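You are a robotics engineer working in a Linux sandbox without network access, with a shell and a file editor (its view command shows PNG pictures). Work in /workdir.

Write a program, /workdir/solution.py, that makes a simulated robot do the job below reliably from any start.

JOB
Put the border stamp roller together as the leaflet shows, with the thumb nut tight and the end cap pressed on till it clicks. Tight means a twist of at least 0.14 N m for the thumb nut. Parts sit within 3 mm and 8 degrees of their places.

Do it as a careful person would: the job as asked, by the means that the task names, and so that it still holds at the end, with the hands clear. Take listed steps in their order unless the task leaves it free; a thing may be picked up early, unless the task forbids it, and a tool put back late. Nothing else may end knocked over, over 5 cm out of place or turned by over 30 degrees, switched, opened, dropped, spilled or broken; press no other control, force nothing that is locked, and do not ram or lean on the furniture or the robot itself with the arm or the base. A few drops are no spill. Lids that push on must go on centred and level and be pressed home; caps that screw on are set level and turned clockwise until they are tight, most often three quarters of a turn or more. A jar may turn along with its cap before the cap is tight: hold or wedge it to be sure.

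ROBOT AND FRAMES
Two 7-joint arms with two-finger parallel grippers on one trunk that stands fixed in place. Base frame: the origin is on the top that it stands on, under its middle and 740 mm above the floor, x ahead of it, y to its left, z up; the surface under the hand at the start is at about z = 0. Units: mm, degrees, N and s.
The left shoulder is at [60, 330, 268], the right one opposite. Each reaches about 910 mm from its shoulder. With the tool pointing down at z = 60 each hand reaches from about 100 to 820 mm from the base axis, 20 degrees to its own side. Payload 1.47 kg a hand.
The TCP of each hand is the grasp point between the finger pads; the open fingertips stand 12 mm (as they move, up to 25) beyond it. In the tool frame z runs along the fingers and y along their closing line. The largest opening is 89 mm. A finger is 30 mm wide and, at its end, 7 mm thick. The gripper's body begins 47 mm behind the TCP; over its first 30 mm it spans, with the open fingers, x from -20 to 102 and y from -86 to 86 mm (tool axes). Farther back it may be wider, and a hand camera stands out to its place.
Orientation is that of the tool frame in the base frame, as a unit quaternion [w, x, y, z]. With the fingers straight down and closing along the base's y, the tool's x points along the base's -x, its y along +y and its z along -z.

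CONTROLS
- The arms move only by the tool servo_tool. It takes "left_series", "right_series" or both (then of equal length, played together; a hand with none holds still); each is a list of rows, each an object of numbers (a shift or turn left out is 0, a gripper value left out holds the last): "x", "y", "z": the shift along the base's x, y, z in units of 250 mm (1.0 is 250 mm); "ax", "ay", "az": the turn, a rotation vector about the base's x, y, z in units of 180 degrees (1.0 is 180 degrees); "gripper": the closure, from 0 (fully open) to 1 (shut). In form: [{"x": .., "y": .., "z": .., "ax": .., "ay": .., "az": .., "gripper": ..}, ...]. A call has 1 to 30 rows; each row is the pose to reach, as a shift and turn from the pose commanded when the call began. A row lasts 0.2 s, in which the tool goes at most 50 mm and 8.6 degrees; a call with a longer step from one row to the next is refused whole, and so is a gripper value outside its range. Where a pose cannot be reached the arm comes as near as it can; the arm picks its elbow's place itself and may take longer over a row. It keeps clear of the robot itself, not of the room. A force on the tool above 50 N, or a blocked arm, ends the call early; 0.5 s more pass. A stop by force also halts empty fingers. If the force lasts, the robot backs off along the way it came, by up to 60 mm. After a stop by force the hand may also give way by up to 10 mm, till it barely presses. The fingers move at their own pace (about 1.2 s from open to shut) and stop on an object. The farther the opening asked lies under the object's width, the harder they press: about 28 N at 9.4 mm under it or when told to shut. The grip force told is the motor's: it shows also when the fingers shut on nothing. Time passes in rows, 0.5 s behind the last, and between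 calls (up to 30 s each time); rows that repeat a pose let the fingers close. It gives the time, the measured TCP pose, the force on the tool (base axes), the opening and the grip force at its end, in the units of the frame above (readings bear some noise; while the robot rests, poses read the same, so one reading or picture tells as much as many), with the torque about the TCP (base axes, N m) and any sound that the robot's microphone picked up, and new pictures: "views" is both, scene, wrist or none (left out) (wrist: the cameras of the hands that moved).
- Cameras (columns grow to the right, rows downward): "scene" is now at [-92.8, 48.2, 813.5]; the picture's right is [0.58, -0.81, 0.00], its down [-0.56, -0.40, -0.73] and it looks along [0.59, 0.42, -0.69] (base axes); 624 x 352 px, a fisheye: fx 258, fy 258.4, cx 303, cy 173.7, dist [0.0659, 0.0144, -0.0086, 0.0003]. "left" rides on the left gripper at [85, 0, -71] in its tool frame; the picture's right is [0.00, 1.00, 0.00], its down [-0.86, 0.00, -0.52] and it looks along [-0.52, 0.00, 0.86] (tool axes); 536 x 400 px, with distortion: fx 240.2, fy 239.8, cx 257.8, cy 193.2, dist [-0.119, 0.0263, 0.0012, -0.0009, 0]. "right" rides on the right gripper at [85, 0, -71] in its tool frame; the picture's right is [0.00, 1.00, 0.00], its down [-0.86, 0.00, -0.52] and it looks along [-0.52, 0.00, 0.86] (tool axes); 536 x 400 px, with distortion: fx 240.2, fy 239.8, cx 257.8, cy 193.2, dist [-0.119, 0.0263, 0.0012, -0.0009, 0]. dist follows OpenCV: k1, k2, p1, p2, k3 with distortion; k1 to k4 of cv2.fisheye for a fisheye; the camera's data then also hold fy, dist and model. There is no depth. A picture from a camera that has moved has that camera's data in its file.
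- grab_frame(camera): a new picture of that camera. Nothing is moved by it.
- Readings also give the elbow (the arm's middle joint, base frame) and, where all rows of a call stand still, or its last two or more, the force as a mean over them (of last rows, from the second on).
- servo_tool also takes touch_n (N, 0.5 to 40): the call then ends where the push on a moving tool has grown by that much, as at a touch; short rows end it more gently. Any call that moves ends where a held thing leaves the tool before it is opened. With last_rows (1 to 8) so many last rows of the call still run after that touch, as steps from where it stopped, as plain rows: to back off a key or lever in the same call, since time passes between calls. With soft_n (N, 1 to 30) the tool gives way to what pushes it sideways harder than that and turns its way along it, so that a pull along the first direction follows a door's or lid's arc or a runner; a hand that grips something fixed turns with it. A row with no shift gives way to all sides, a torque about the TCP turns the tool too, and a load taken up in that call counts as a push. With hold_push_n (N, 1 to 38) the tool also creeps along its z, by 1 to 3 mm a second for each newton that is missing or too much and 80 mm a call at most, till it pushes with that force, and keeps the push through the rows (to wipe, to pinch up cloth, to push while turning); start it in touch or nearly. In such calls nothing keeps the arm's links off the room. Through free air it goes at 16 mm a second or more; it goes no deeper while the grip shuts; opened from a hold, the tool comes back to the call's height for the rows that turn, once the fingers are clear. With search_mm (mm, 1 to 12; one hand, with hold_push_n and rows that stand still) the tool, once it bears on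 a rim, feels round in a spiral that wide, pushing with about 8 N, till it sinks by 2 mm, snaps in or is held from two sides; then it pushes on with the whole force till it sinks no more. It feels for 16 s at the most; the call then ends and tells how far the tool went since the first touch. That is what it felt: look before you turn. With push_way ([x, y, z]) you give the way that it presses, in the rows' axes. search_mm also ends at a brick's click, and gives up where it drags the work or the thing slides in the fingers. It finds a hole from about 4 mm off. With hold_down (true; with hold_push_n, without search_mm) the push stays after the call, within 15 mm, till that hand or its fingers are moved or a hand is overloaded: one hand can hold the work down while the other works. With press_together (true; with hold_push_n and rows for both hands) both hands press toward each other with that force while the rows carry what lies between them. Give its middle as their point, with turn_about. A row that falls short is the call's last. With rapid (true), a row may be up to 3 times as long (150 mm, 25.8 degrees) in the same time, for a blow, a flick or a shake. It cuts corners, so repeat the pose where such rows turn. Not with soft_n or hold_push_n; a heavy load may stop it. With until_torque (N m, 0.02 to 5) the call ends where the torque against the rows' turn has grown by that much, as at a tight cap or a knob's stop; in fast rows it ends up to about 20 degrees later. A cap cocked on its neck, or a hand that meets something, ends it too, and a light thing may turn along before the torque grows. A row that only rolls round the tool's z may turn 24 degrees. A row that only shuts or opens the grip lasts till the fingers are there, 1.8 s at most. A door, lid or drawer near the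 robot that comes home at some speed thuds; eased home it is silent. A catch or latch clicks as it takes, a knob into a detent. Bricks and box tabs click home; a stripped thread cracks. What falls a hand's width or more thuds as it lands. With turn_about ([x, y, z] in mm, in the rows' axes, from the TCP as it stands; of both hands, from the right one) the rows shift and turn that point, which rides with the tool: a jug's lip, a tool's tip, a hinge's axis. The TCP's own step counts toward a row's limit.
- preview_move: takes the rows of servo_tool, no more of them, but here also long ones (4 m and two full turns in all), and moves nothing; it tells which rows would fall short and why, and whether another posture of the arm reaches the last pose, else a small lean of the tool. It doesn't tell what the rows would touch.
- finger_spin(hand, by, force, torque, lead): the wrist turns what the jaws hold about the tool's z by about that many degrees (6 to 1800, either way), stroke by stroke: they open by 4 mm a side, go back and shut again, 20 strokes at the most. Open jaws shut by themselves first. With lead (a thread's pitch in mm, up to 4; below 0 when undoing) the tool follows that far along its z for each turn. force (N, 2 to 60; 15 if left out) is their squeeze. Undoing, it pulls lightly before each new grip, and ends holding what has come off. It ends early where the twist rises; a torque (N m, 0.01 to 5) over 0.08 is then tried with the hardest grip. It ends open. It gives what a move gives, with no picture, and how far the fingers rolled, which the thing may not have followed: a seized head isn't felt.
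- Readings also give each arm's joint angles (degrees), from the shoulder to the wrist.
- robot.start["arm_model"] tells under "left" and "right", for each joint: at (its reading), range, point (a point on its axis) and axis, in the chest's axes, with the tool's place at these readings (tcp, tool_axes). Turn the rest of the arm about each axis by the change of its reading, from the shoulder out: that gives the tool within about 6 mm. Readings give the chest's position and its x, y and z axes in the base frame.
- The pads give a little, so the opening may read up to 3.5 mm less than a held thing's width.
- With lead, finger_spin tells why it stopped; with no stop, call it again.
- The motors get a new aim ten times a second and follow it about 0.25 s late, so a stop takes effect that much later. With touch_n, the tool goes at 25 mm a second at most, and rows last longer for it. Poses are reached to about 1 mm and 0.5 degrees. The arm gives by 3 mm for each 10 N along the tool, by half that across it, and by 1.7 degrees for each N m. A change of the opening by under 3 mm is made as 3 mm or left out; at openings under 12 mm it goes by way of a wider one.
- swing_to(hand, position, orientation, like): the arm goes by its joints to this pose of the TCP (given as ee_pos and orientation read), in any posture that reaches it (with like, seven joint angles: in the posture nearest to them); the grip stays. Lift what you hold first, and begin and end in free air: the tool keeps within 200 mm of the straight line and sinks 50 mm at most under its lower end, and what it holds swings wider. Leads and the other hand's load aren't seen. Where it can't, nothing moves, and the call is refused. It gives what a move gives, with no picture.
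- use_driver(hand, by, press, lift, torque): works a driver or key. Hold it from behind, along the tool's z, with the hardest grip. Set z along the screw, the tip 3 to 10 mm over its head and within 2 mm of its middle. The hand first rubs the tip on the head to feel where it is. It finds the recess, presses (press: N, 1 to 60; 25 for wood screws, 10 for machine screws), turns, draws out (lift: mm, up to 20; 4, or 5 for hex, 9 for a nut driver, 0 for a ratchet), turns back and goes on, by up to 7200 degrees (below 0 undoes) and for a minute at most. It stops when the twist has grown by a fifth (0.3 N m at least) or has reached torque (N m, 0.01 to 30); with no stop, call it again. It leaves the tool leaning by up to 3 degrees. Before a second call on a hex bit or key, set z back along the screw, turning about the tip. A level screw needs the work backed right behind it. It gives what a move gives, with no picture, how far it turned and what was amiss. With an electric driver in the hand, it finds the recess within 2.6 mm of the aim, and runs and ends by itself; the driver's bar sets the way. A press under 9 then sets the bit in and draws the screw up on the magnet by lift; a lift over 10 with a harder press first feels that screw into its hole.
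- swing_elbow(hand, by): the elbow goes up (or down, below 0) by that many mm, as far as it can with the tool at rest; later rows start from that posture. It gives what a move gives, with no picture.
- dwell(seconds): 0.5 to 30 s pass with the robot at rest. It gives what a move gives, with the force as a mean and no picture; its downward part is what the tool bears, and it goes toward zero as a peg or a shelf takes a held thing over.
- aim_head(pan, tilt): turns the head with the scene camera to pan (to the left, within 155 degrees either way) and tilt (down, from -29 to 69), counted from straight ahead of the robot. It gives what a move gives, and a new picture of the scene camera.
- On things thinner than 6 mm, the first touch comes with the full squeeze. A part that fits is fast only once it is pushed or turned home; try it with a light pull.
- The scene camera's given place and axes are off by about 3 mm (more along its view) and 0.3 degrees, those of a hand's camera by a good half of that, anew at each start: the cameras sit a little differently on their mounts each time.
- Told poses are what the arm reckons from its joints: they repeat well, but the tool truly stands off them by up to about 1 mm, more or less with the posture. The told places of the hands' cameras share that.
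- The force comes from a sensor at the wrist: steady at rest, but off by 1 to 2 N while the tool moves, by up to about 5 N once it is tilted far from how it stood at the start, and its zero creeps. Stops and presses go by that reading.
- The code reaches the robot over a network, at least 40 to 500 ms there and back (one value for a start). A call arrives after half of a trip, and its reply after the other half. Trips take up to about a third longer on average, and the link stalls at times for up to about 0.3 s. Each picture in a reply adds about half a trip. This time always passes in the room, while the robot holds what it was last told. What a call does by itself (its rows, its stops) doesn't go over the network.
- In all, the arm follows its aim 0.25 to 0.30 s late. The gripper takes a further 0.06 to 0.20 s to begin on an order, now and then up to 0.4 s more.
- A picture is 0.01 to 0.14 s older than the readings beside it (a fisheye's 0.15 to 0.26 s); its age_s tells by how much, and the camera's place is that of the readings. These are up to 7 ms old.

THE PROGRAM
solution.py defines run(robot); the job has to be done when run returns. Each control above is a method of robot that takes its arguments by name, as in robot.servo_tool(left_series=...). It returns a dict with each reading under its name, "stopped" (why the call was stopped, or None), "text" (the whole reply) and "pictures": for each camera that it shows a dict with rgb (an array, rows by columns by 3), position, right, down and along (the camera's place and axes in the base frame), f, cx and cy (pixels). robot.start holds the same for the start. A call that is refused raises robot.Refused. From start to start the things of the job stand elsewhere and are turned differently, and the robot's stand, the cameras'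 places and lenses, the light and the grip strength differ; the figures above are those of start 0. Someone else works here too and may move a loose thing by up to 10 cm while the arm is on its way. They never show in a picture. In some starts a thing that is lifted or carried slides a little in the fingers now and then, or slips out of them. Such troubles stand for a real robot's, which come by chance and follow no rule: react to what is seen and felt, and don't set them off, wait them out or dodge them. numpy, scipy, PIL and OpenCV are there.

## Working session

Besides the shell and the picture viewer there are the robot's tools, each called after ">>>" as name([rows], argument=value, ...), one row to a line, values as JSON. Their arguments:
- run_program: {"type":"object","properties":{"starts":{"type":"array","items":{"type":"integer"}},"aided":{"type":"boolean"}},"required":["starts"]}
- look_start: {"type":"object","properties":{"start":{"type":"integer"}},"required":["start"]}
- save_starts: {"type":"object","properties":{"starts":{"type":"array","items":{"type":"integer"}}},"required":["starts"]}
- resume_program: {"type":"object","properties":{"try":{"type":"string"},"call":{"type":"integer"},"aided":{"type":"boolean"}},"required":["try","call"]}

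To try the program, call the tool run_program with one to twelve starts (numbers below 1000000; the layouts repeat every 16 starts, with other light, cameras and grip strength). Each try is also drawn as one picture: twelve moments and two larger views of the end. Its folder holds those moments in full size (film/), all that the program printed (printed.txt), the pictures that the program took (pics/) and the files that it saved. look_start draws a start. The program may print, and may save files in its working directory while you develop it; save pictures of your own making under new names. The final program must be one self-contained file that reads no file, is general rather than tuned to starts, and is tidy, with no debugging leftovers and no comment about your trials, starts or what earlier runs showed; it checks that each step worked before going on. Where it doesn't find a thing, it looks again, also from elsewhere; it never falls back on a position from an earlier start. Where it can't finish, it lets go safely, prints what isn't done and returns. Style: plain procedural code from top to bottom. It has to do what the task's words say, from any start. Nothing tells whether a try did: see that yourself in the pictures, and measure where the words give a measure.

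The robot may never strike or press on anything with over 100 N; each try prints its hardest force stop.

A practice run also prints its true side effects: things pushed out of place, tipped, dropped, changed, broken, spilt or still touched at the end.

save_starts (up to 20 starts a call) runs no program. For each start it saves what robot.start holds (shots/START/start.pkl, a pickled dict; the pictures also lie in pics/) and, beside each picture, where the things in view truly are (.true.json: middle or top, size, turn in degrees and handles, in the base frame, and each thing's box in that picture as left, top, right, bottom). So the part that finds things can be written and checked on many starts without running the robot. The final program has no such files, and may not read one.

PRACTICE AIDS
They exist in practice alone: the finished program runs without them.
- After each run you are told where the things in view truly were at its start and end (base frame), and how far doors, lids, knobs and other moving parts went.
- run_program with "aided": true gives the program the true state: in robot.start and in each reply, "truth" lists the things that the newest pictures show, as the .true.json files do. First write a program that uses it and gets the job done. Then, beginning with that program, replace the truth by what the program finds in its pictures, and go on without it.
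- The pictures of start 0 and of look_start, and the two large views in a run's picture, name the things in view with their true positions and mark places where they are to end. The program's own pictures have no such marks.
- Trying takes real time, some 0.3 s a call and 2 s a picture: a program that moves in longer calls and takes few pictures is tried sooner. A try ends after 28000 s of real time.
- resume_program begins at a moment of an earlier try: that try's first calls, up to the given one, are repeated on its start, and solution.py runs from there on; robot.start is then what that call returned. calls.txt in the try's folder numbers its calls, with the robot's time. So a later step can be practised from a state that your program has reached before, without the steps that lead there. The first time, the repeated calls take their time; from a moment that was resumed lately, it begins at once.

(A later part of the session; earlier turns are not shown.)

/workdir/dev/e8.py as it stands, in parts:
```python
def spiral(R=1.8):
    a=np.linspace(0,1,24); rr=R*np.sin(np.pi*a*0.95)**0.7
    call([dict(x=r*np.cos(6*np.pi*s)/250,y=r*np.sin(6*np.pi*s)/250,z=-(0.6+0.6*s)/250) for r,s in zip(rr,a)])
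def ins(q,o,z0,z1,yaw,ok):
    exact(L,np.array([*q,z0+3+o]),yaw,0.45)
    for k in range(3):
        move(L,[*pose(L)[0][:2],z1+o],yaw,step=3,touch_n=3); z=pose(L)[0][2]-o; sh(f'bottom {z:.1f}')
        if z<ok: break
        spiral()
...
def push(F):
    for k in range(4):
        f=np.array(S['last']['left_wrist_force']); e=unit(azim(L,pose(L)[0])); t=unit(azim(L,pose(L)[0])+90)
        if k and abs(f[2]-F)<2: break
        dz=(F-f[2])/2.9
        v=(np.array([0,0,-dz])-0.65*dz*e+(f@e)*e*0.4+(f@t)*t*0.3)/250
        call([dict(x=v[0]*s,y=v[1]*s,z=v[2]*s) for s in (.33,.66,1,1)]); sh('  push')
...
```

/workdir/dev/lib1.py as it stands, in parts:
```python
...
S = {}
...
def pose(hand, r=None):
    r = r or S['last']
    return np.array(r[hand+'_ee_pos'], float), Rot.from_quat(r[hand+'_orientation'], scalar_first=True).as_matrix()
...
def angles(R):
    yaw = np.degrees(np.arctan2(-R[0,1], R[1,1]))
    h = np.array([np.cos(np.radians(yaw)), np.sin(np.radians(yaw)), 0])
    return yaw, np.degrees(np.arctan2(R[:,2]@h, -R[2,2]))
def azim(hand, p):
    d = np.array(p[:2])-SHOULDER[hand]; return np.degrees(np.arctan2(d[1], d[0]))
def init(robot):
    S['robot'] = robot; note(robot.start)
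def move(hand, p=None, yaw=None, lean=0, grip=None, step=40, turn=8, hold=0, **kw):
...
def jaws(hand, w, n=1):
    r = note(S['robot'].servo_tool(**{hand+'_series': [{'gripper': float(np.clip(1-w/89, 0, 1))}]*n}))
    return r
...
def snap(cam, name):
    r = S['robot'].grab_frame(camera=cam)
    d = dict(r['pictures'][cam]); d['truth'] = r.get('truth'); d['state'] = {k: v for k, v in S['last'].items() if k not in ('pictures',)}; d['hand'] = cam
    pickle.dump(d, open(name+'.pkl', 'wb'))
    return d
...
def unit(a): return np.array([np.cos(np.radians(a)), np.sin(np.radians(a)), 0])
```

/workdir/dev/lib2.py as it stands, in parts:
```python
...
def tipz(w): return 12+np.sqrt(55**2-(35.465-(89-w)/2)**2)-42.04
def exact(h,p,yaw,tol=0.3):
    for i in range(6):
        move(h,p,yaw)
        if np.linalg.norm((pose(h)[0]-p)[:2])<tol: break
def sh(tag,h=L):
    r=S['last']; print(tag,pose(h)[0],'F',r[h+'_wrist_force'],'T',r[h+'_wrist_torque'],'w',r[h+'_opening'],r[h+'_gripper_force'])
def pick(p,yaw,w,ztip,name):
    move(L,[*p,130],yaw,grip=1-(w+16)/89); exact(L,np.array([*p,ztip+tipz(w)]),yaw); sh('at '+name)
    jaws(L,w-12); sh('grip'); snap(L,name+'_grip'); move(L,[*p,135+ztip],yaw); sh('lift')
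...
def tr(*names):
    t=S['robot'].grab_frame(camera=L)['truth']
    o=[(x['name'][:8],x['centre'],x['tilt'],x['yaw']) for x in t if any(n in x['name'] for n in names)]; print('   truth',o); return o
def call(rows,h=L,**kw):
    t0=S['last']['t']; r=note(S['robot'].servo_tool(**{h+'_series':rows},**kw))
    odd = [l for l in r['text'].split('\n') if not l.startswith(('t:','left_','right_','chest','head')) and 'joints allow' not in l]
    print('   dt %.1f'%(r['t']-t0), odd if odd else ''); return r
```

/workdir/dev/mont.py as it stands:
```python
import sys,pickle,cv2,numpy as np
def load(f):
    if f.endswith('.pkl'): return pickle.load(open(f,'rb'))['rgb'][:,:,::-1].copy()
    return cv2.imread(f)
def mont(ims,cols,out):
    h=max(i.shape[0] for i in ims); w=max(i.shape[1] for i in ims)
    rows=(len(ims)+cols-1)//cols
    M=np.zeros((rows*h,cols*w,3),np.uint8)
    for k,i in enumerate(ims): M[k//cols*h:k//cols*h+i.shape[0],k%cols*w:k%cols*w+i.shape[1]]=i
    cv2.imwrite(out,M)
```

>>> resume_program(try="runs/006_start2", call=111, aided=true)

```text
start 2: the program ran to its end; ended at 281 s after 61 calls; force stops 0; side effects: roller zigzag is still touched; roller nut is still touched; picture: runs/011_start2/film.png
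truly, at the start (base frame, mm): roller frame middle [302.0, 214.0, 40.0], turned -86.0 degrees; green stamp wheel middle [208.0, 121.0, 7.0], turned -100.0 degrees; spacer middle [485.0, -154.0, 5.0], turned -28.0 degrees; yellow stamp wheel middle [456.0, 220.0, 7.0], turned 168.0 degrees; spacer middle [392.0, 198.0, 5.0], turned 127.0 degrees; blue stamp wheel middle [422.0, 112.0, 7.0], turned -147.0 degrees; ink roller middle [396.0, 29.0, 31.0], turned -7.0 degrees; thumb nut middle [392.0, 253.0, 9.0], turned 20.0 degrees; end cap middle [205.0, -85.0, 9.0], turned -139.0 degrees; peg board middle [347.0, -50.0, 18.0], turned -90.0 degrees; leaflet middle [623.0, 66.0, 133.0], turned -92.0 degrees; project board middle [337.0, -350.0, 6.0], turned -90.0 degrees
truly, at the end (base frame, mm): roller frame middle [224.0, 153.0, 40.0], turned -16.0 degrees; green stamp wheel middle [309.0, 128.0, 13.0], turned 5.0 degrees; yellow stamp wheel middle [309.0, 128.0, 37.0], turned -72.0 degrees; blue stamp wheel middle [310.0, 128.0, 61.0], turned -32.0 degrees; ink roller middle [96.0, 262.0, 14.0], turned -61.0 degrees; thumb nut middle [310.0, 128.0, 77.0], turned -23.0 degrees; peg board middle [347.0, -50.0, 18.0], turned -90.0 degrees; leaflet middle [623.0, 66.0, 133.0], turned -92.0 degrees; project board middle [337.0, -350.0, 6.0], turned -90.0 degrees; leaflet middle [631.0, -470.0, 133.0], turned -90.0 degrees
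16.0, 40.0], 0, -88.0), ('thumb nu', [310.0, 127.0, 78.0], 0, -82.0)]
   dt 8.0 
stroke 248.3 [310.  126.6  98.4] [-65.25   0.22] F [-0.1, -0.1, 0.1] T [-0.05, -0.03, 0.01] w 27.3 27.7 J [-5, -22, 47, 156, 24, 42, 136] E [-11, 285, 554]
   truth [('roller f', [308.0, 215.0, 40.0], 0, -89.0), ('thumb nu', [310.0, 126.0, 78.0], 0, -18.0)]
   dt 8.0 
stroke 256.3 [310.4 126.9  97.8] [-65.09   0.09] F [-0.2, 0.3, 0.0] T [-0.06, -0.01, 0.0] w 27.3 27.3 J [-5, -21, 46, 156, 24, 42, 136] E [-9, 286, 554]
   truth [('roller f', [235.0, 79.0, 40.0], 0, 32.0), ('thumb nu', [311.0, 126.0, 77.0], 0, 42.0)]
   dt 2.1 
  push [310.2 127.1  97.7] F [1.9, -0.3, 10.7] T [-0.07, 0.13, 0.01] w 27.3 28.1
   dt 1.5 
  push [310.1 127.2  97.6] F [0.6, -0.8, 18.7] T [-0.07, 0.07, 0.04] w 27.3 27.9
   dt 2.7 
turn [309.6 128.2  97.1] F [-0.3, 0.8, 17.2] T [0.03, 0.07, 0.21] w 27.3 28.2
   truth [('roller f', [225.0, 100.0, 40.0], 0, 18.0), ('thumb nu', [310.0, 127.0, 77.0], 0, 11.0)]
   dt 2.0 
tight20 [309.5 127.9  97. ] F [0.3, 0.7, 16.7] T [0.0, 0.09, 0.22] w 27.3 27.9
   truth [('roller f', [223.0, 108.0, 40.0], 0, 12.0), ('thumb nu', [310.0, 127.0, 77.0], 0, 6.0)]
   dt 2.0 
tight20 [309.6 128.   96.9] F [-1.1, -1.4, 17.0] T [0.01, 0.11, 0.19] w 27.3 28.0
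   truth [('roller f', [221.0, 117.0, 40.0], 0, 6.0), ('thumb nu', [310.0, 127.0, 77.0], 0, 0.0)]
   dt 2.0 
tight20 [309.5 127.8  96.8] F [-0.7, -0.6, 17.1] T [-0.09, 0.11, 0.21] w 27.3 27.8
   truth [('roller f', [221.0, 127.0, 40.0], 0, 0.0), ('thumb nu', [310.0, 127.0, 77.0], 0, -6.0)]
   dt 1.8 
  push [309.3 127.9  96.6] F [1.2, -2.0, 23.6] T [-0.09, 0.01, 0.15] w 27.6 28.3
   dt 1.5 
  push [309.3 127.8  93.4] F [3.1, -0.4, 21.5] T [-0.06, 0.03, 0.13] w 27.3 27.4
   dt 1.5 
  push [309.3 127.9  92.5] F [1.6, -1.2, 27.4] T [-0.02, 0.13, 0.12] w 27.3 27.4
   dt 1.5 
  push [309.3 127.9  92.5] F [1.6, -1.1, 27.4] T [-0.04, 0.13, 0.11] w 27.3 27.0
   dt 1.7 
tight30 [309.2 128.3  92.4] F [-1.5, -0.4, 29.2] T [-0.08, 0.18, 0.27] w 27.3 27.1
   truth [('roller f', [221.0, 135.0, 40.0], 0, -5.0), ('thumb nu', [309.0, 127.0, 77.0], 0, -11.0)]
   dt 2.0 
tight30 [309.5 128.5  92.4] F [-0.9, 0.2, 29.2] T [-0.09, 0.18, 0.29] w 27.3 27.6
   truth [('roller f', [222.0, 144.0, 40.0], 0, -11.0), ('thumb nu', [310.0, 128.0, 77.0], 0, -17.0)]
   dt 2.0 
tight30 [309.5 128.4  92.4] F [1.8, 0.9, 28.4] T [-0.03, 0.18, 0.37] w 27.3 27.3
   truth [('roller f', [224.0, 153.0, 40.0], 0, -16.0), ('thumb nu', [310.0, 128.0, 77.0], 0, -23.0)]
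```

```bash
cd /workdir; d=$(ls -d runs/* | tail -1); echo $d; cut -c1-220 $d/printed.txt
```

```text
runs/011_start2
start [307.4 129.  110.2] F [0.0, 0.3, -0.3] T [-0.03, -0.01, -0.01] w 52.1 28.2
   ! ["stopped in row 7 (left hand): the force on the tool changed by as much as was asked; the commanded pose now lies on the row's line, as far along as the tool got"]
bottom 67.8 [308.7 126.4  92.1] F [-0.2, 0.3, -0.2] T [-0.04, -0.03, -0.01] w 52.1 27.9
   dt 5.5 
bottom 54.2 [309.7 126.5  78.5] F [-0.2, 0.3, -0.2] T [-0.03, -0.02, -0.01] w 52.1 28.2
[('roller frame', [301.0, 214.0, 40.0], 0, -84.0), ('blue stamp wheel', [310.0, 126.0, 61.0], 0, -99.0)]
at thumb [391.4 252.7  29.7] F [-0.2, 0.3, 0.0] T [-0.04, -0.02, -0.03] w 44.0 0.1
grip [391.3 252.8  29.7] F [-0.1, 0.4, 0.2] T [-0.05, 0.01, -0.03] w 27.9 28.4
lift [391.8 254.1 140.6] F [0.1, 0.3, -0.1] T [-0.06, 0.0, -0.02] w 27.9 27.8
   ! ["stopped in row 3 (left hand): the force on the tool changed by as much as was asked; the commanded pose now lies on the row's line, as far along as the tool got"]
bottom 80.6 [309.9 126.4 110.3] F [-0.1, 0.1, -0.2] T [-0.02, 0.0, -0.01] w 27.9 28.5
   dt 5.6 
   ! ["stopped in row 3 (left hand): the force on the tool changed by as much as was asked; the commanded pose now lies on the row's line, as far along as the tool got"]
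bottom 75.1 [310.1 126.8 104.8] F [-0.9, 0.1, 0.2] T [-0.02, -0.06, 0.01] w 27.9 28.1
nut 192.4 [310.1 126.8 104.8] [-64.93   0.09] F [-0.9, 0.1, 0.2] T [-0.02, -0.06, 0.01] w 27.9 28.1 J [-8, -24, 49, 155, 27, 44, 134] E [-22, 279, 550]
   truth [('roller f', [301.0, 214.0, 40.0], 0, -84.0), ('thumb nu', [310.0, 126.0, 83.0], 0, -90.0)]
   dt 7.8 
stroke 200.2 [310.6 126.8 103.3] [-65.     0.28] F [0.4, 0.1, 0.2] T [-0.05, -0.03, 0.0] w 27.6 27.6 J [-7, -23, 48, 156, 26, 43, 134] E [-19, 281, 551]
   truth [('roller f', [301.0, 215.0, 40.0], 0, -84.0), ('thumb nu', [311.0, 127.0, 83.0], 0, -28.0)]
   dt 8.0 
stroke 208.2 [309.9 126.8 103.1] [-64.93   0.32] F [-0.7, -0.1, 0.1] T [-0.05, -0.02, 0.01] w 27.6 27.7 J [-6, -23, 47, 156, 26, 43, 135] E [-19, 283, 551]
   truth [('roller f', [304.0, 215.0, 40.0], 0, -86.0), ('thumb nu', [310.0, 126.0, 82.0], 0, 33.0)]
   dt 8.0 
stroke 216.2 [310.6 127.1 102.3] [-64.93   0.22] F [-0.5, 0.4, 0.1] T [-0.04, -0.04, 0.01] w 27.3 28.1 J [-6, -23, 47, 156, 25, 43, 135] E [-17, 283, 552]
   truth [('roller f', [305.0, 216.0, 40.0], 0, -86.0), ('thumb nu', [311.0, 127.0, 81.0], 0, 96.0)]
   dt 8.0 
stroke 224.2 [310.1 126.4 101. ] [-65.     0.18] F [0.2, -0.1, 0.1] T [-0.04, -0.03, -0.01] w 27.3 28.0 J [-6, -22, 47, 156, 25, 43, 135] E [-14, 284, 553]
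   truth [('roller f', [305.0, 216.0, 40.0], 0, -87.0), ('thumb nu', [310.0, 127.0, 80.0], 0, 157.0)]
   dt 8.2 
stroke 232.4 [310.1 126.9 100.3] [-65.     0.06] F [0.1, -0.1, 0.3] T [-0.05, 0.0, -0.01] w 27.3 27.5 J [-6, -22, 48, 156, 25, 42, 135] E [-15, 283, 552]
   truth [('roller f', [307.0, 215.0, 40.0], 0, -88.0), ('thumb nu', [311.0, 126.0, 79.0], 0, -142.0)]
   dt 7.9 
stroke 240.3 [310.  126.9  99.8] [-65.     0.12] F [0.2, 0.4, -0.1] T [-0.03, -0.02, 0.0] w 27.3 27.7 J [-6, -22, 47, 156, 25, 42, 136] E [-13, 284, 553]
   truth [('roller f', [308.0, 216.0, 40.0], 0, -88.0), ('thumb nu', [310.0, 127.0, 78.0], 0, -82.0)]
   dt 8.0 
stroke 248.3 [310.  126.6  98.4] [-65.25   0.22] F [-0.1, -0.1, 0.1] T [-0.05, -0.03, 0.01] w 27.3 27.7 J [-5, -22, 47, 156, 24, 42, 136] E [-11, 285, 554]
   truth [('roller f', [308.0, 215.0, 40.0], 0, -89.0), ('thumb nu', [310.0, 126.0, 78.0], 0, -18.0)]
   dt 8.0 
stroke 256.3 [310.4 126.9  97.8] [-65.09   0.09] F [-0.2, 0.3, 0.0] T [-0.06, -0.01, 0.0] w 27.3 27.3 J [-5, -21, 46, 156, 24, 42, 136] E [-9, 286, 554]
   truth [('roller f', [235.0, 79.0, 40.0], 0, 32.0), ('thumb nu', [311.0, 126.0, 77.0], 0, 42.0)]
   dt 2.1 
  push [310.2 127.1  97.7] F [1.9, -0.3, 10.7] T [-0.07, 0.13, 0.01] w 27.3 28.1
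   dt 1.5 
  push [310.1 127.2  97.6] F [0.6, -0.8, 18.7] T [-0.07, 0.07, 0.04] w 27.3 27.9
   dt 2.7 
turn [309.6 128.2  97.1] F [-0.3, 0.8, 17.2] T [0.03, 0.07, 0.21] w 27.3 28.2
   truth [('roller f', [225.0, 100.0, 40.0], 0, 18.0), ('thumb nu', [310.0, 127.0, 77.0], 0, 11.0)]
   dt 2.0 
tight20 [309.5 127.9  97. ] F [0.3, 0.7, 16.7] T [0.0, 0.09, 0.22] w 27.3 27.9
   truth [('roller f', [223.0, 108.0, 40.0], 0, 12.0), ('thumb nu', [310.0, 127.0, 77.0], 0, 6.0)]
   dt 2.0 
tight20 [309.6 128.   96.9] F [-1.1, -1.4, 17.0] T [0.01, 0.11, 0.19] w 27.3 28.0
   truth [('roller f', [221.0, 117.0, 40.0], 0, 6.0), ('thumb nu', [310.0, 127.0, 77.0], 0, 0.0)]
   dt 2.0 
tight20 [309.5 127.8  96.8] F [-0.7, -0.6, 17.1] T [-0.09, 0.11, 0.21] w 27.3 27.8
   truth [('roller f', [221.0, 127.0, 40.0], 0, 0.0), ('thumb nu', [310.0, 127.0, 77.0], 0, -6.0)]
   dt 1.8 
  push [309.3 127.9  96.6] F [1.2, -2.0, 23.6] T [-0.09, 0.01, 0.15] w 27.6 28.3
   dt 1.5 
  push [309.3 127.8  93.4] F [3.1, -0.4, 21.5] T [-0.06, 0.03, 0.13] w 27.3 27.4
   dt 1.5 
  push [309.3 127.9  92.5] F [1.6, -1.2, 27.4] T [-0.02, 0.13, 0.12] w 27.3 27.4
   dt 1.5 
  push [309.3 127.9  92.5] F [1.6, -1.1, 27.4] T [-0.04, 0.13, 0.11] w 27.3 27.0
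   dt 1.7 
tight30 [309.2 128.3  92.4] F [-1.5, -0.4, 29.2] T [-0.08, 0.18, 0.27] w 27.3 27.1
   truth [('roller f', [221.0, 135.0, 40.0], 0, -5.0), ('thumb nu', [309.0, 127.0, 77.0], 0, -11.0)]
   dt 2.0 
tight30 [309.5 128.5  92.4] F [-0.9, 0.2, 29.2] T [-0.09, 0.18, 0.29] w 27.3 27.6
   truth [('roller f', [222.0, 144.0, 40.0], 0, -11.0), ('thumb nu', [310.0, 128.0, 77.0], 0, -17.0)]
   dt 2.0 
tight30 [309.5 128.4  92.4] F [1.8, 0.9, 28.4] T [-0.03, 0.18, 0.37] w 27.3 27.3
   truth [('roller f', [224.0, 153.0, 40.0], 0, -16.0), ('thumb nu', [310.0, 128.0, 77.0], 0, -23.0)]
```

```bash
cd /workdir; sed -n '1,/^def run/p' dev/e8.py | head -n -1 > dev/lib3.py; cat > dev/e9.py <<'E'
import sys
def T(name):
    t=S['robot'].grab_frame(camera=L)['truth']
    return [x for x in t if name in x['name']][0]
def axle():
    f=T('frame'); return np.array(f['centre'][:2])+(89-41.5)*unit(f['yaw'])[:2], f['yaw']
def run(robot):
    sys.stdout=open('log.txt','w',buffering=1)
    init(robot)
    move('right',[250,-520,340],angles(pose('right')[1])[0]-azim('right',pose('right')[0])-45)
    move(L,[350,250,260],110); move(L,[330,100,200],94); A,fy=axle(); r=T('ink'); print(A,r)
    rng=np.random.default_rng(int(robot.start['pictures']['left']['f']*100))
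    pick(r['centre'][:2],94,28,35,'roller')
    o=35+tipz(28); move(L,[*A,170],94); snap(L,'roller_over')
    ins(A+rng.normal(size=2)*0.7,o,78.5,6,94,12); A=pose(L)[0][:2]; jaws(L,38); move(L,[*A,140],94); snap(L,'roller_on'); tr('ink','frame')
    move(L,[230,-60,160],94); c=T('cap'); pick(c['centre'][:2],150,18,2,'cap')
    o=2+tipz(18); move(L,[*A,137],94); snap(L,'cap_over')
    for off in [(4,0),(2.5,0),(1.5,0),(0,0)]:
        exact(L,np.array([*(A+off),82+o]),94,0.4); move(L,[*pose(L)[0][:2],66+o],94,step=2,touch_n=3); sh(f'{off} bottom {pose(L)[0][2]-o:.1f}')
        if off[0]: move(L,[*pose(L)[0][:2],84+o],94)
    tr('cap'); spiral(1.2); sh('spiral'); tr('cap')
    move(L,[*pose(L)[0][:2],66+o],94,step=2,touch_n=3); sh(f'bottom {pose(L)[0][2]-o:.1f}')
    for F in (8,15):
        push(F); tr('cap','frame')
    A=pose(L)[0][:2]; call([dict(z=4/250)]); jaws(L,28); move(L,[*A,140],94,grip=1-28/89); snap(L,'cap_on'); tr('cap'); jaws(L,0)
    exact(L,np.array([*A,125]),94); move(L,[*A,105],94,step=2,touch_n=3); sh('top %.1f'%(pose(L)[0][2]-24.2))
    for F in (15,25,33,40):
        push(F); tr('cap','frame')
    move(L,[*A,140],94); snap(L,'cap_done'); move(L,[*A,105],94,step=2,touch_n=3); sh('top %.1f'%(pose(L)[0][2]-24.2)); move(L,[*A,140],94); tr('cap','frame')
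    A,fy=axle(); a=rng.choice([97,107,125]); B=A-(a-41.5)*unit(fy)[:2]; print('a',a)
    move(L,[*B,140],fy+180,grip=1-45/89); move(L,[*B,15+tipz(22)],fy+180,step=20); jaws(L,0); sh('frame grip'); snap(L,'frame_grip')
    move(L,[*B,100],fy+180,step=15,hold=3); sh('lifted'); print(S['last'].get('left_mean force')); snap(L,'frame_up'); tr('frame')
    move(L,[*(B+[0,150]),100],fy+180+50,step=20); tr('frame'); move(L,[*(B+[0,150]),50],None); move(L,[*(B+[0,150]),30],None,step=3,touch_n=4); sh('down'); jaws(L,45); move(L,[*(B+[0,150]),150],None); tr('frame')
E
cat dev/lib1.py dev/lib2.py dev/lib3.py dev/e9.py > solution.py; python3 - <<'E'
import json,glob
for s in (2,18):
    for f in glob.glob(f'/workdir/shots/{s}/pics/*scene.true.json'):
        print(s,[(t['name'],t['centre']) for t in (lambda j: j if isinstance(j,list) else j['things'])(json.load(open(f)))])
E
```

```text
2 [('roller frame', [302.0, 214.0, 40.0]), ('green stamp wheel', [208.0, 121.0, 7.0]), ('spacer', [485.0, -154.0, 5.0]), ('yellow stamp wheel', [456.0, 220.0, 7.0]), ('spacer', [392.0, 198.0, 5.0]), ('blue stamp wheel', [422.0, 112.0, 7.0]), ('ink roller', [396.0, 29.0, 31.0]), ('thumb nut', [392.0, 253.0, 9.0]), ('end cap', [205.0, -85.0, 9.0]), ('peg board', [347.0, -50.0, 18.0]), ('leaflet', [623.0, 66.0, 133.0]), ('project board', [337.0, -350.0, 6.0])]
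```

>>> run_program(starts=[2,18,34,50], aided=true)

```text
start 2: the program ran to its end; ended at 153 s after 129 calls; force stops 0; side effects: none; picture: runs/012_start2/film.png
truly, at the start (base frame, mm): roller frame middle [302.0, 214.0, 40.0], turned -86.0 degrees; green stamp wheel middle [208.0, 121.0, 7.0], turned -100.0 degrees; spacer middle [485.0, -154.0, 5.0], turned -28.0 degrees; yellow stamp wheel middle [456.0, 220.0, 7.0], turned 168.0 degrees; spacer middle [392.0, 198.0, 5.0], turned 127.0 degrees; blue stamp wheel middle [422.0, 112.0, 7.0], turned -147.0 degrees; ink roller middle [396.0, 29.0, 31.0], turned -7.0 degrees; thumb nut middle [392.0, 253.0, 9.0], turned 20.0 degrees; end cap middle [205.0, -85.0, 9.0], turned -139.0 degrees; peg board middle [347.0, -50.0, 18.0], turned -90.0 degrees; leaflet middle [623.0, 66.0, 133.0], turned -92.0 degrees; project board middle [337.0, -350.0, 6.0], turned -90.0 degrees
truly, at the end (base frame, mm): roller frame middle [304.0, 373.0, 40.0], turned -36.0 degrees; green stamp wheel middle [208.0, 121.0, 7.0], turned -100.0 degrees; yellow stamp wheel middle [456.0, 220.0, 7.0], turned 168.0 degrees; spacer middle [392.0, 198.0, 5.0], turned 127.0 degrees; blue stamp wheel middle [422.0, 112.0, 7.0], turned -147.0 degrees; ink roller middle [342.0, 344.0, 37.0], turned 41.0 degrees; thumb nut middle [392.0, 253.0, 9.0], turned 20.0 degrees; end cap middle [343.0, 344.0, 78.0], turned -144.0 degrees; project board middle [337.0, -350.0, 6.0], turned -90.0 degrees; leaflet middle [623.0, 66.0, 133.0], turned -92.0 degrees

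start 18: the program ran to its end; ended at 158 s after 117 calls; force stops 1, the hardest at 50 N; side effects: none; picture: runs/012_start18/film.png
truly, at the start (base frame, mm): roller frame middle [302.0, 214.0, 40.0], turned -86.0 degrees; green stamp wheel middle [208.0, 121.0, 7.0], turned -100.0 degrees; spacer middle [485.0, -154.0, 5.0], turned -28.0 degrees; yellow stamp wheel middle [456.0, 220.0, 7.0], turned 168.0 degrees; spacer middle [392.0, 198.0, 5.0], turned 127.0 degrees; blue stamp wheel middle [422.0, 111.0, 7.0], turned -147.0 degrees; ink roller middle [396.0, 29.0, 31.0], turned -7.0 degrees; thumb nut middle [392.0, 253.0, 9.0], turned 20.0 degrees; leaflet middle [623.0, 66.0, 133.0], turned -92.0 degrees; peg board middle [347.0, -50.0, 18.0], turned -90.0 degrees
truly, at the end (base frame, mm): roller frame middle [300.0, 374.0, 40.0], turned -36.0 degrees; green stamp wheel middle [208.0, 121.0, 7.0], turned -100.0 degrees; yellow stamp wheel middle [456.0, 220.0, 7.0], turned 168.0 degrees; blue stamp wheel middle [422.0, 111.0, 7.0], turned -147.0 degrees; ink roller middle [339.0, 346.0, 37.0], turned 37.0 degrees; thumb nut middle [392.0, 253.0, 9.0], turned 20.0 degrees; project board middle [337.0, -350.0, 6.0], turned -90.0 degrees

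start 34: the program ran to its end; ended at 183 s after 130 calls; force stops 0; side effects: none; picture: runs/012_start34/film.png
truly, at the start (base frame, mm): roller frame middle [302.0, 214.0, 40.0], turned -86.0 degrees; green stamp wheel middle [208.0, 121.0, 7.0], turned -100.0 degrees; spacer middle [485.0, -154.0, 5.0], turned -28.0 degrees; yellow stamp wheel middle [456.0, 220.0, 7.0], turned 168.0 degrees; spacer middle [392.0, 198.0, 5.0], turned 127.0 degrees; blue stamp wheel middle [422.0, 111.0, 7.0], turned -147.0 degrees; ink roller middle [396.0, 29.0, 31.0], turned -7.0 degrees; thumb nut middle [392.0, 253.0, 9.0], turned 20.0 degrees; end cap middle [205.0, -85.0, 9.0], turned -139.0 degrees; peg board middle [347.0, -50.0, 18.0], turned -90.0 degrees; leaflet middle [623.0, 66.0, 133.0], turned -92.0 degrees; project board middle [337.0, -350.0, 6.0], turned -90.0 degrees; leaflet middle [631.0, -470.0, 133.0], turned -90.0 degrees
truly, at the end (base frame, mm): roller frame middle [292.0, 228.0, 40.0], turned -86.0 degrees; green stamp wheel middle [208.0, 121.0, 7.0], turned -100.0 degrees; yellow stamp wheel middle [456.0, 220.0, 7.0], turned 168.0 degrees; blue stamp wheel middle [422.0, 111.0, 7.0], turned -147.0 degrees; ink roller middle [295.0, 180.0, 37.0], turned -13.0 degrees; thumb nut middle [392.0, 253.0, 9.0], turned 20.0 degrees; end cap middle [295.0, 180.0, 78.0], turned 165.0 degrees; project board middle [337.0, -350.0, 6.0], turned -90.0 degrees

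start 50: the program ran to its end; ended at 193 s after 122 calls; force stops 0; side effects: none; picture: runs/012_start50/film.png
truly, at the start (base frame, mm): roller frame middle [302.0, 214.0, 40.0], turned -86.0 degrees; green stamp wheel middle [208.0, 121.0, 7.0], turned -100.0 degrees; spacer middle [485.0, -154.0, 5.0], turned -28.0 degrees; yellow stamp wheel middle [456.0, 220.0, 7.0], turned 168.0 degrees; spacer middle [392.0, 198.0, 5.0], turned 127.0 degrees; blue stamp wheel middle [422.0, 112.0, 7.0], turned -147.0 degrees; ink roller middle [396.0, 29.0, 31.0], turned -7.0 degrees; thumb nut middle [392.0, 253.0, 9.0], turned 20.0 degrees; end cap middle [205.0, -85.0, 9.0], turned -139.0 degrees; peg board middle [347.0, -50.0, 18.0], turned -90.0 degrees; leaflet middle [623.0, 66.0, 133.0], turned -92.0 degrees; project board middle [337.0, -350.0, 6.0], turned -90.0 degrees
truly, at the end (base frame, mm): roller frame middle [308.0, 372.0, 40.0], turned -37.0 degrees; green stamp wheel middle [208.0, 121.0, 7.0], turned -100.0 degrees; yellow stamp wheel middle [456.0, 220.0, 7.0], turned 168.0 degrees; blue stamp wheel middle [422.0, 112.0, 7.0], turned -147.0 degrees; ink roller middle [345.0, 343.0, 37.0], turned 6.0 degrees; thumb nut middle [392.0, 253.0, 9.0], turned 20.0 degrees; end cap middle [346.0, 343.0, 78.0], turned -144.0 degrees; project board middle [337.0, -350.0, 6.0], turned -90.0 degrees; leaflet middle [623.0, 66.0, 133.0], turned -92.0 degrees
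```

```bash
cd /workdir; cut -c1-200 runs/012_start2/log.txt | grep -v '^   dt [0-9.]* $' | sed 's/the force on the tool changed.*//'
```

```text
[305.31 166.62] {'name': 'ink roller', 'centre': [396.0, 29.0, 31.0], 'size': [28.0, 28.0, 62.0], 'yaw': -7.0, 'tilt': 0, 'foot_top_z': [0.0, 62.0]}
at roller [396.4  28.7  59.5] F [0.0, 0.3, 0.0] T [-0.03, 0.01, 0.01] w 44.3 0.1
grip [396.5  28.9  59.8] F [0.2, 0.3, 0.5] T [-0.03, 0.0, 0.0] w 27.6 27.8
lift [395.   29.  170.4] F [0.0, 0.0, -0.2] T [0.0, 0.0, -0.01] w 27.6 27.7
   ! ["stopped in row 3 (left hand): 
bottom 79.1 [306.1 168.1 138.8] F [-0.1, 0.3, 0.4] T [-0.02, 0.0, 0.0] w 27.3 28.3
bottom 6.2 [306.4 167.8  65.9] F [-0.2, 0.2, 1.1] T [-0.02, 0.0, 0.0] w 27.3 28.1
   truth [('roller f', [302.0, 216.0, 40.0], 0, -85.0), ('ink roll', [307.0, 168.0, 37.0], 0, -8.0)]
at cap [204.8 -84.8  27.7] F [0.0, 0.2, 0.1] T [-0.04, 0.0, 0.0] w 34.4 0.1
grip [204.6 -85.5  27.5] F [0.0, 0.2, 0.2] T [-0.03, 0.01, -0.01] w 17.1 26.9
lift [204.4 -84.2 137. ] F [0.0, 0.2, -0.1] T [-0.03, -0.01, 0.0] w 17.1 27.6
   ! ["stopped in row 4 (left hand): 
(4, 0) bottom 79.4 [310.8 167.6 106.4] F [-0.1, 0.1, 0.2] T [-0.03, -0.02, 0.0] w 17.1 26.5
   ! ["stopped in row 4 (left hand): 
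(2.5, 0) bottom 79.3 [308.8 167.6 106.3] F [0.1, 0.1, 0.5] T [-0.03, 0.0, 0.0] w 17.1 26.7
   ! ["stopped in row 4 (left hand): 
(1.5, 0) bottom 79.3 [308.7 167.7 106.3] F [-0.1, 0.2, 0.4] T [-0.03, -0.02, 0.0] w 17.1 27.4
   ! ["stopped in row 4 (left hand): 
(0, 0) bottom 78.4 [306.7 167.7 105.4] F [-0.3, 0.6, 0.4] T [-0.04, -0.01, 0.0] w 17.1 26.9
   truth [('end cap', [307.0, 168.0, 87.0], 1, 166.0)]
spiral [306.7 167.5 104.2] F [-0.9, 0.9, 0.0] T [-0.04, -0.01, 0.0] w 17.1 26.9
   truth [('end cap', [307.0, 168.0, 86.0], 1, 166.0)]
   ! ["stopped in row 6 (left hand): 
bottom 70.5 [306.8 167.1  97.5] F [0.0, 0.1, 0.6] T [-0.03, -0.02, 0.0] w 17.1 26.5
  push [306.2 167.8  97.2] F [1.0, 0.7, 5.8] T [-0.04, -0.05, 0.0] w 17.1 27.0
  push [306.4 168.2  97.3] F [0.7, -0.9, 5.4] T [-0.07, -0.03, 0.0] w 17.1 27.5
  push [306.5 168.2  97.2] F [-0.3, -1.1, 7.5] T [-0.07, -0.01, 0.0] w 17.1 26.8
   truth [('roller f', [303.0, 215.0, 40.0], 0, -85.0), ('end cap', [307.0, 168.0, 79.0], 1, 166.0)]
  push [306.3 168.1  97.1] F [0.2, -0.1, 13.3] T [-0.04, -0.01, 0.0] w 17.1 27.0
   truth [('roller f', [303.0, 216.0, 40.0], 0, -85.0), ('end cap', [307.0, 168.0, 79.0], 1, 166.0)]
   truth [('end cap', [306.0, 169.0, 79.0], 0, 166.0)]
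   ! ["stopped in row 9 (left hand): 
top 87.7 [306.9 167.8 111.9] F [-0.2, 0.4, 1.1] T [-0.04, 0.02, -0.01] w 0.0 23.3
  push [306.4 168.2 111.9] F [1.2, -1.3, 8.9] T [-0.06, -0.03, -0.01] w 0.0 22.2
  push [306.3 168.3 111.8] F [1.2, -0.7, 12.8] T [-0.05, -0.03, -0.01] w 0.0 21.8
  push [306.3 168.3 111.8] F [1.2, -0.7, 12.8] T [-0.07, -0.02, -0.01] w 0.0 22.4
  push [306.5 168.2 111.7] F [0.1, 0.2, 15.6] T [-0.03, 0.01, -0.01] w 0.0 22.1
   truth [('roller f', [302.0, 216.0, 40.0], 0, -86.0), ('end cap', [306.0, 169.0, 79.0], 0, 166.0)]
  push [306.4 168.5 111.5] F [0.2, -0.7, 20.3] T [-0.05, 0.01, 0.0] w 0.0 21.8
   dt 1.5 ['heard: snap']
  push [306.5 168.  110.7] F [-0.5, -0.7, 22.4] T [-0.05, 0.05, 0.01] w 0.0 21.6
  push [306.3 168.1 110.7] F [0.3, -0.7, 23.8] T [-0.04, 0.02, 0.01] w 0.0 22.0
   truth [('roller f', [302.0, 216.0, 40.0], 0, -86.0), ('end cap', [306.0, 169.0, 78.0], 0, 166.0)]
  push [306.1 168.1 110.6] F [1.3, 0.6, 29.1] T [-0.03, 0.0, 0.0] w 0.0 21.8
  push [306.1 168.1 110.6] F [0.5, 1.3, 31.4] T [-0.01, -0.01, 0.0] w 0.0 21.8
   truth [('roller f', [302.0, 216.0, 40.0], 0, -86.0), ('end cap', [306.0, 168.0, 78.0], 0, 166.0)]
  push [306.1 168.3 110.6] F [0.6, -1.0, 36.3] T [-0.04, 0.01, 0.0] w 0.0 22.3
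  push [306.1 168.3 110.5] F [-0.2, -0.2, 38.7] T [-0.03, 0.03, 0.0] w 0.0 22.2
   truth [('roller f', [302.0, 216.0, 40.0], 0, -86.0), ('end cap', [306.0, 169.0, 78.0], 0, 166.0)]
   ! ["stopped in row 7 (left hand): 
top 86.6 [302.9 170.3 110.8] F [0.0, 0.3, 0.1] T [-0.04, 0.0, -0.01] w 0.0 22.7
   truth [('roller f', [299.0, 219.0, 40.0], 0, -86.0), ('end cap', [302.0, 172.0, 78.0], 0, 166.0)]
a 97
frame grip [298.4 226.6  39.4] F [-0.4, 0.3, 0.2] T [0.07, 0.02, -0.01] w 22.0 27.5
lifted [298.9 227.  100. ] F [-0.3, 0.2, -2.9] T [0.07, -0.03, -0.01] w 22.0 27.5
[-0.24, 0.29, -2.75]
   truth [('roller f', [300.0, 220.0, 101.0], 1, -86.0)]
   truth [('roller f', [304.0, 373.0, 101.0], 0, -36.0)]
   ! ["stopped in row 5 (left hand): 
down [298.3 376.5  39.6] F [-0.7, 0.0, 0.9] T [-0.07, 0.03, 0.02] w 22.0 27.5
   truth [('roller f', [304.0, 373.0, 40.0], 0, -36.0)]
```

```bash
cd /workdir; for s in 18 34 50; do echo == $s; cut -c1-200 runs/012_start$s/log.txt | grep -v '^   dt [0-9.]* $' | grep -v 'the force on the tool changed' | sed 's/ T \[.*\] w/ w/' | grep -v "^at \|^grip\|^lift \[" | awk '/push/{l=$0;next}{if(l)print l;l="";print}' | tail -n +2; done
```

```text
== 18
bottom 75.8 [307.  167.2 135.5] F [-0.5, -0.1, 0.5] w 27.2 28.2
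bottom 74.9 [306.8 167.8 134.6] F [-0.1, 0.2, 0.1] w 27.2 27.8
bottom 6.9 [307.2 167.5  66.6] F [-0.2, 0.0, 0.3] w 27.2 28.4
   truth [('roller f', [302.0, 216.0, 40.0], 0, -84.0), ('ink roll', [307.0, 169.0, 37.0], 0, -12.0)]
   ! ['stopped in row 5 (left hand): the held thing left the tool; the commanded pose is now the measured one']
(4, 0) bottom 77.5 [311.7 166.7 104.5] F [-0.4, -0.2, 1.0] w 6.4 0.1
(2.5, 0) bottom 77.3 [310.1 167.3 104.3] F [-0.7, 0.3, 1.0] w 6.7 0.3
(1.5, 0) bottom 76.2 [308.8 167.2 103.2] F [-0.6, 0.3, 0.7] w 6.7 0.0
(0, 0) bottom 66.5 [307.2 167.6  93.5] F [-0.1, 0.1, 0.9] w 6.4 0.0
   truth []
spiral [307.2 167.   93.6] F [-1.1, 0.5, 4.7] w 6.7 0.2
   truth []
bottom 66.7 [307.2 167.2  93.7] F [0.0, 0.3, 1.5] w 6.4 0.2
  push [307.1 167.5  93.6] F [0.8, -0.6, 6.3] w 6.4 0.1
   truth [('roller f', [302.0, 216.0, 40.0], 0, -84.0)]
  push [306.9 167.7  93.4] F [1.0, -0.2, 14.0] w 6.7 0.1
   truth [('roller f', [302.0, 216.0, 40.0], 0, -84.0)]
   truth []
top 80.7 [307.5 168.  104.9] F [-0.1, -0.1, 0.9] w 0.0 22.8
   dt 1.3 ['stops so far: 1, the hardest at 50 N', 'stopped in row 3 (left hand): the force on the tool passed its limit at 50 N (the readings are from after the stop); the commanded pose is now the m
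  push [306.7 168.7 103.4] F [-1.8, 0.1, 2.3] w 2.9 3.9
   dt 1.5 ['stops so far: 1, the hardest at 50 N']
  push [306.2 168.9 103.6] F [0.9, 0.2, 8.3] w 0.0 11.1
   dt 1.6 ['stops so far: 1, the hardest at 50 N']
  push [306.1 168.9 103.7] F [-0.3, -0.7, 12.3] w 0.0 10.9
   dt 1.6 ['stops so far: 1, the hardest at 50 N']
  push [306.  169.  103.7] F [1.6, -0.1, 13.1] w 0.0 10.9
   truth [('roller f', [301.0, 216.0, 40.0], 0, -85.0)]
   dt 1.9 ['stops so far: 1, the hardest at 50 N']
  push [306.  169.1 103.6] F [-1.0, -1.4, 21.5] w 0.0 11.0
   dt 1.6 ['stops so far: 1, the hardest at 50 N']
  push [305.9 169.  103.6] F [0.0, 0.9, 23.7] w 0.0 11.0
   truth [('roller f', [301.0, 216.0, 40.0], 0, -85.0)]
   dt 1.9 ['stops so far: 1, the hardest at 50 N']
  push [305.8 169.1 103.5] F [0.0, 0.9, 31.8] w 0.0 11.2
   truth [('roller f', [301.0, 216.0, 40.0], 0, -85.0)]
   dt 1.9 ['stops so far: 1, the hardest at 50 N']
  push [305.7 169.3 103.5] F [0.1, -2.7, 34.4] w 0.0 11.0
   dt 1.6 ['stops so far: 1, the hardest at 50 N']
  push [305.6 169.3 103.5] F [1.4, -1.4, 38.0] w 0.0 10.9
   dt 1.5 ['stops so far: 1, the hardest at 50 N']
  push [305.7 169.2 103.5] F [-1.0, 1.4, 42.2] w 0.0 11.5
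   dt 1.6 ['stops so far: 1, the hardest at 50 N']
  push [305.7 169.2 103.5] F [0.2, 0.8, 39.4] w 0.0 10.5
   truth [('roller f', [301.0, 216.0, 40.0], 0, -85.0)]
   ! ['stops so far: 1, the hardest at 50 N']
   ! ['stops so far: 1, the hardest at 50 N']
top 80.8 [307.3 167.2 105. ] F [0.0, 0.0, 0.8] w 0.0 0.0
   ! ['stops so far: 1, the hardest at 50 N']
   truth [('roller f', [295.0, 221.0, 40.0], 0, -86.0)]
a 97
   ! ['stops so far: 1, the hardest at 50 N']
   ! ['stops so far: 1, the hardest at 50 N']
frame grip [294.9 228.5  39.8] F [0.4, -0.1, 0.7] w 22.1 27.6
   ! ['stops so far: 1, the hardest at 50 N']
lifted [293.5 229.5 100.5] F [0.0, -0.1, -2.6] w 22.1 28.0
[-0.07, 0.05, -2.29]
   truth [('roller f', [294.0, 213.0, 96.0], 25, -86.0)]
   ! ['stops so far: 1, the hardest at 50 N']
   truth [('roller f', [309.0, 369.0, 95.0], 25, -36.0)]
   ! ['stops so far: 1, the hardest at 50 N']
down [294.7 378.6  40.3] F [0.2, 0.2, 0.0] w 22.1 27.9
   ! ['stops so far: 1, the hardest at 50 N']
   truth [('roller f', [300.0, 374.0, 40.0], 0, -36.0)]
== 34
bottom 78.1 [306.7 167.6 137.8] F [-0.1, 0.1, 0.6] w 27.2 27.4
bottom 77.7 [307.  167.7 137.4] F [-1.1, 0.4, 0.9] w 27.2 27.8
bottom 6.4 [307.6 167.9  66.1] F [-0.1, 0.0, -0.3] w 27.2 27.7
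   truth [('roller f', [302.0, 215.0, 40.0], 0, -84.0), ('ink roll', [308.0, 168.0, 37.0], 0, -9.0)]
(4, 0) bottom 78.7 [311.7 168.4 105.7] F [-0.2, 0.4, 0.7] w 17.2 27.3
(2.5, 0) bottom 78.7 [311.1 167.6 105.7] F [-0.2, 0.1, 0.8] w 17.2 27.1
(1.5, 0) bottom 78.3 [308.7 167.  105.3] F [-0.6, 0.1, 0.2] w 17.2 27.3
(0, 0) bottom 70.0 [307.4 168.4  97. ] F [0.1, 0.1, 0.5] w 17.2 27.1
   truth [('end cap', [307.0, 169.0, 79.0], 0, 165.0)]
spiral [307.4 168.3  96.9] F [-0.2, -0.1, 3.6] w 17.2 27.3
   truth [('end cap', [307.0, 169.0, 79.0], 0, 165.0)]
bottom 70.0 [306.9 168.5  97. ] F [-0.7, 0.3, 2.2] w 17.2 27.0
  push [307.1 168.6  96.9] F [-0.2, 0.0, 6.4] w 17.2 26.7
   truth [('roller f', [302.0, 216.0, 40.0], 0, -84.0), ('end cap', [307.0, 169.0, 79.0], 0, 165.0)]
  push [306.9 168.4  96.5] F [0.1, 0.0, 13.6] w 17.2 27.2
   truth [('roller f', [302.0, 216.0, 40.0], 0, -84.0), ('end cap', [307.0, 169.0, 79.0], 0, 165.0)]
   truth [('end cap', [305.0, 170.0, 79.0], 0, 166.0)]
top 88.4 [306.8 168.9 112.6] F [0.0, 0.2, 1.2] w 0.0 22.4
  push [306.1 169.3 111.9] F [0.0, -0.4, 11.3] w 0.0 21.7
   dt 1.7 ['heard: snap']
  push [306.3 169.2 111. ] F [1.0, -1.4, 14.0] w 0.0 22.0
   truth [('roller f', [301.0, 217.0, 40.0], 0, -85.0), ('end cap', [305.0, 169.0, 78.0], 0, 166.0)]
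  push [306.2 169.2 110.9] F [0.4, 1.4, 24.2] w 0.0 21.9
   truth [('roller f', [301.0, 217.0, 40.0], 0, -85.0), ('end cap', [305.0, 169.0, 78.0], 0, 166.0)]
  push [306.2 169.4 110.8] F [-1.6, 0.7, 33.8] w 0.0 22.1
   truth [('roller f', [301.0, 217.0, 40.0], 0, -85.0), ('end cap', [305.0, 169.0, 78.0], 0, 166.0)]
  push [305.9 169.5 110.8] F [0.5, -0.2, 38.5] w 0.0 22.2
   truth [('roller f', [301.0, 217.0, 40.0], 0, -85.0), ('end cap', [305.0, 169.0, 78.0], 0, 166.0)]
top 87.1 [301.8 171.3 111.3] F [-0.2, 0.0, 0.4] w 0.0 19.7
   truth [('roller f', [291.0, 223.0, 40.0], 0, -86.0), ('end cap', [295.0, 176.0, 78.0], 0, 165.0)]
a 97
frame grip [290.7 230.9  39.4] F [0.2, -0.2, 0.1] w 22.0 27.6
   ! ['stopped in row 6 (left hand): the held thing left the tool; the commanded pose is now the measured one']
lifted [290.6 231.3 100.4] F [-0.5, 0.1, 0.1] w 0.0 12.5
None
   truth [('roller f', [292.0, 228.0, 40.0], 0, -86.0)]
   truth [('roller f', [292.0, 228.0, 40.0], 0, -86.0)]
down [290.6 381.1  30. ] F [-0.2, 0.1, 0.1] w 0.0 22.0
   truth [('roller f', [292.0, 228.0, 40.0], 0, -86.0)]
== 50
bottom 79.3 [306.9 166.8 139. ] F [0.3, -0.2, 0.5] w 27.3 28.1
bottom 78.4 [306.7 167.2 138.1] F [-0.6, 0.4, 0.6] w 27.3 28.1
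bottom 6.2 [307.9 167.3  65.9] F [-0.1, -0.1, 0.3] w 27.3 28.1
   truth [('roller f', [303.0, 216.0, 40.0], 0, -85.0), ('ink roll', [308.0, 168.0, 37.0], 0, -8.0)]
(4, 0) bottom 79.2 [312.2 167.4 106.2] F [0.1, 0.1, 0.4] w 17.3 26.5
(2.5, 0) bottom 79.1 [310.7 167.4 106.1] F [-0.2, 0.2, 0.2] w 17.3 27.1
(1.5, 0) bottom 79.1 [309.  167.3 106.1] F [-0.1, 0.1, 0.3] w 17.3 27.0
(0, 0) bottom 78.8 [308.7 167.1 105.8] F [0.0, 0.3, -0.1] w 17.3 27.0
   truth [('end cap', [308.0, 168.0, 87.0], 0, 165.0)]
spiral [308.1 166.7 104.5] F [-0.9, 0.7, -0.2] w 17.3 26.6
   truth [('end cap', [307.0, 167.0, 86.0], 0, 165.0)]
bottom 70.5 [308.5 167.1  97.5] F [0.0, 0.4, 0.9] w 17.3 26.5
  push [308.  167.6  97.4] F [0.5, 0.1, 7.8] w 17.6 26.3
   truth [('roller f', [305.0, 215.0, 40.0], 0, -87.0), ('end cap', [308.0, 168.0, 79.0], 1, 165.0)]
  push [308.  167.8  97.1] F [-0.1, -0.1, 13.6] w 17.6 27.0
   truth [('roller f', [305.0, 215.0, 40.0], 0, -87.0), ('end cap', [308.0, 168.0, 79.0], 1, 165.0)]
   truth [('end cap', [307.0, 168.0, 79.0], 0, 165.0)]
top 88.3 [308.5 167.9 112.5] F [-0.3, 0.1, 0.7] w 0.0 20.1
  push [307.8 168.3 112.4] F [0.0, -0.5, 13.3] w 0.0 21.9
   truth [('roller f', [305.0, 216.0, 40.0], 0, -87.0), ('end cap', [307.0, 168.0, 79.0], 0, 165.0)]
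  push [307.4 168.4 112.1] F [0.1, -0.5, 23.5] w 0.0 22.0
   truth [('roller f', [305.0, 216.0, 40.0], 0, -87.0), ('end cap', [307.0, 168.0, 79.0], 1, 165.0)]
   dt 2.6 ['heard: snap']
  push [307.3 168.2 110.9] F [0.8, 0.0, 32.6] w 0.0 22.1
   truth [('roller f', [305.0, 216.0, 40.0], 0, -87.0), ('end cap', [307.0, 168.0, 78.0], 0, 165.0)]
  push [307.2 168.3 110.8] F [-1.2, 0.5, 40.9] w 0.0 22.0
   truth [('roller f', [305.0, 216.0, 40.0], 0, -87.0), ('end cap', [307.0, 168.0, 78.0], 0, 165.0)]
top 87.4 [303.5 170.2 111.6] F [0.0, 0.0, 0.3] w 0.0 20.4
   truth [('roller f', [302.0, 219.0, 40.0], 0, -87.0), ('end cap', [304.0, 171.0, 78.0], 0, 166.0)]
a 97
frame grip [302.1 227.   39.7] F [-0.3, 0.4, 0.2] w 21.9 27.6
lifted [301.4 227.1 100.6] F [-0.1, -0.1, -3.1] w 21.9 27.6
[-0.24, 0.0, -2.7]
   truth [('roller f', [301.0, 219.0, 101.0], 0, -87.0)]
   truth [('roller f', [308.0, 372.0, 100.0], 1, -37.0)]
down [301.2 376.8  40. ] F [-0.3, -0.4, -2.6] w 21.9 27.8
   truth [('roller f', [308.0, 372.0, 40.0], 0, -37.0)]
```

```bash
cd /workdir/dev; python3 -c "
from mont import *
fs=['../runs/012_start2/%s.pkl'%n for n in 'roller_grip roller_over roller_on cap_grip cap_over cap_on cap_done frame_grip frame_up'.split()]
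mont([load(f) for f in fs],3,'/tmp/m.png')
"
```

```text
(no output)
```

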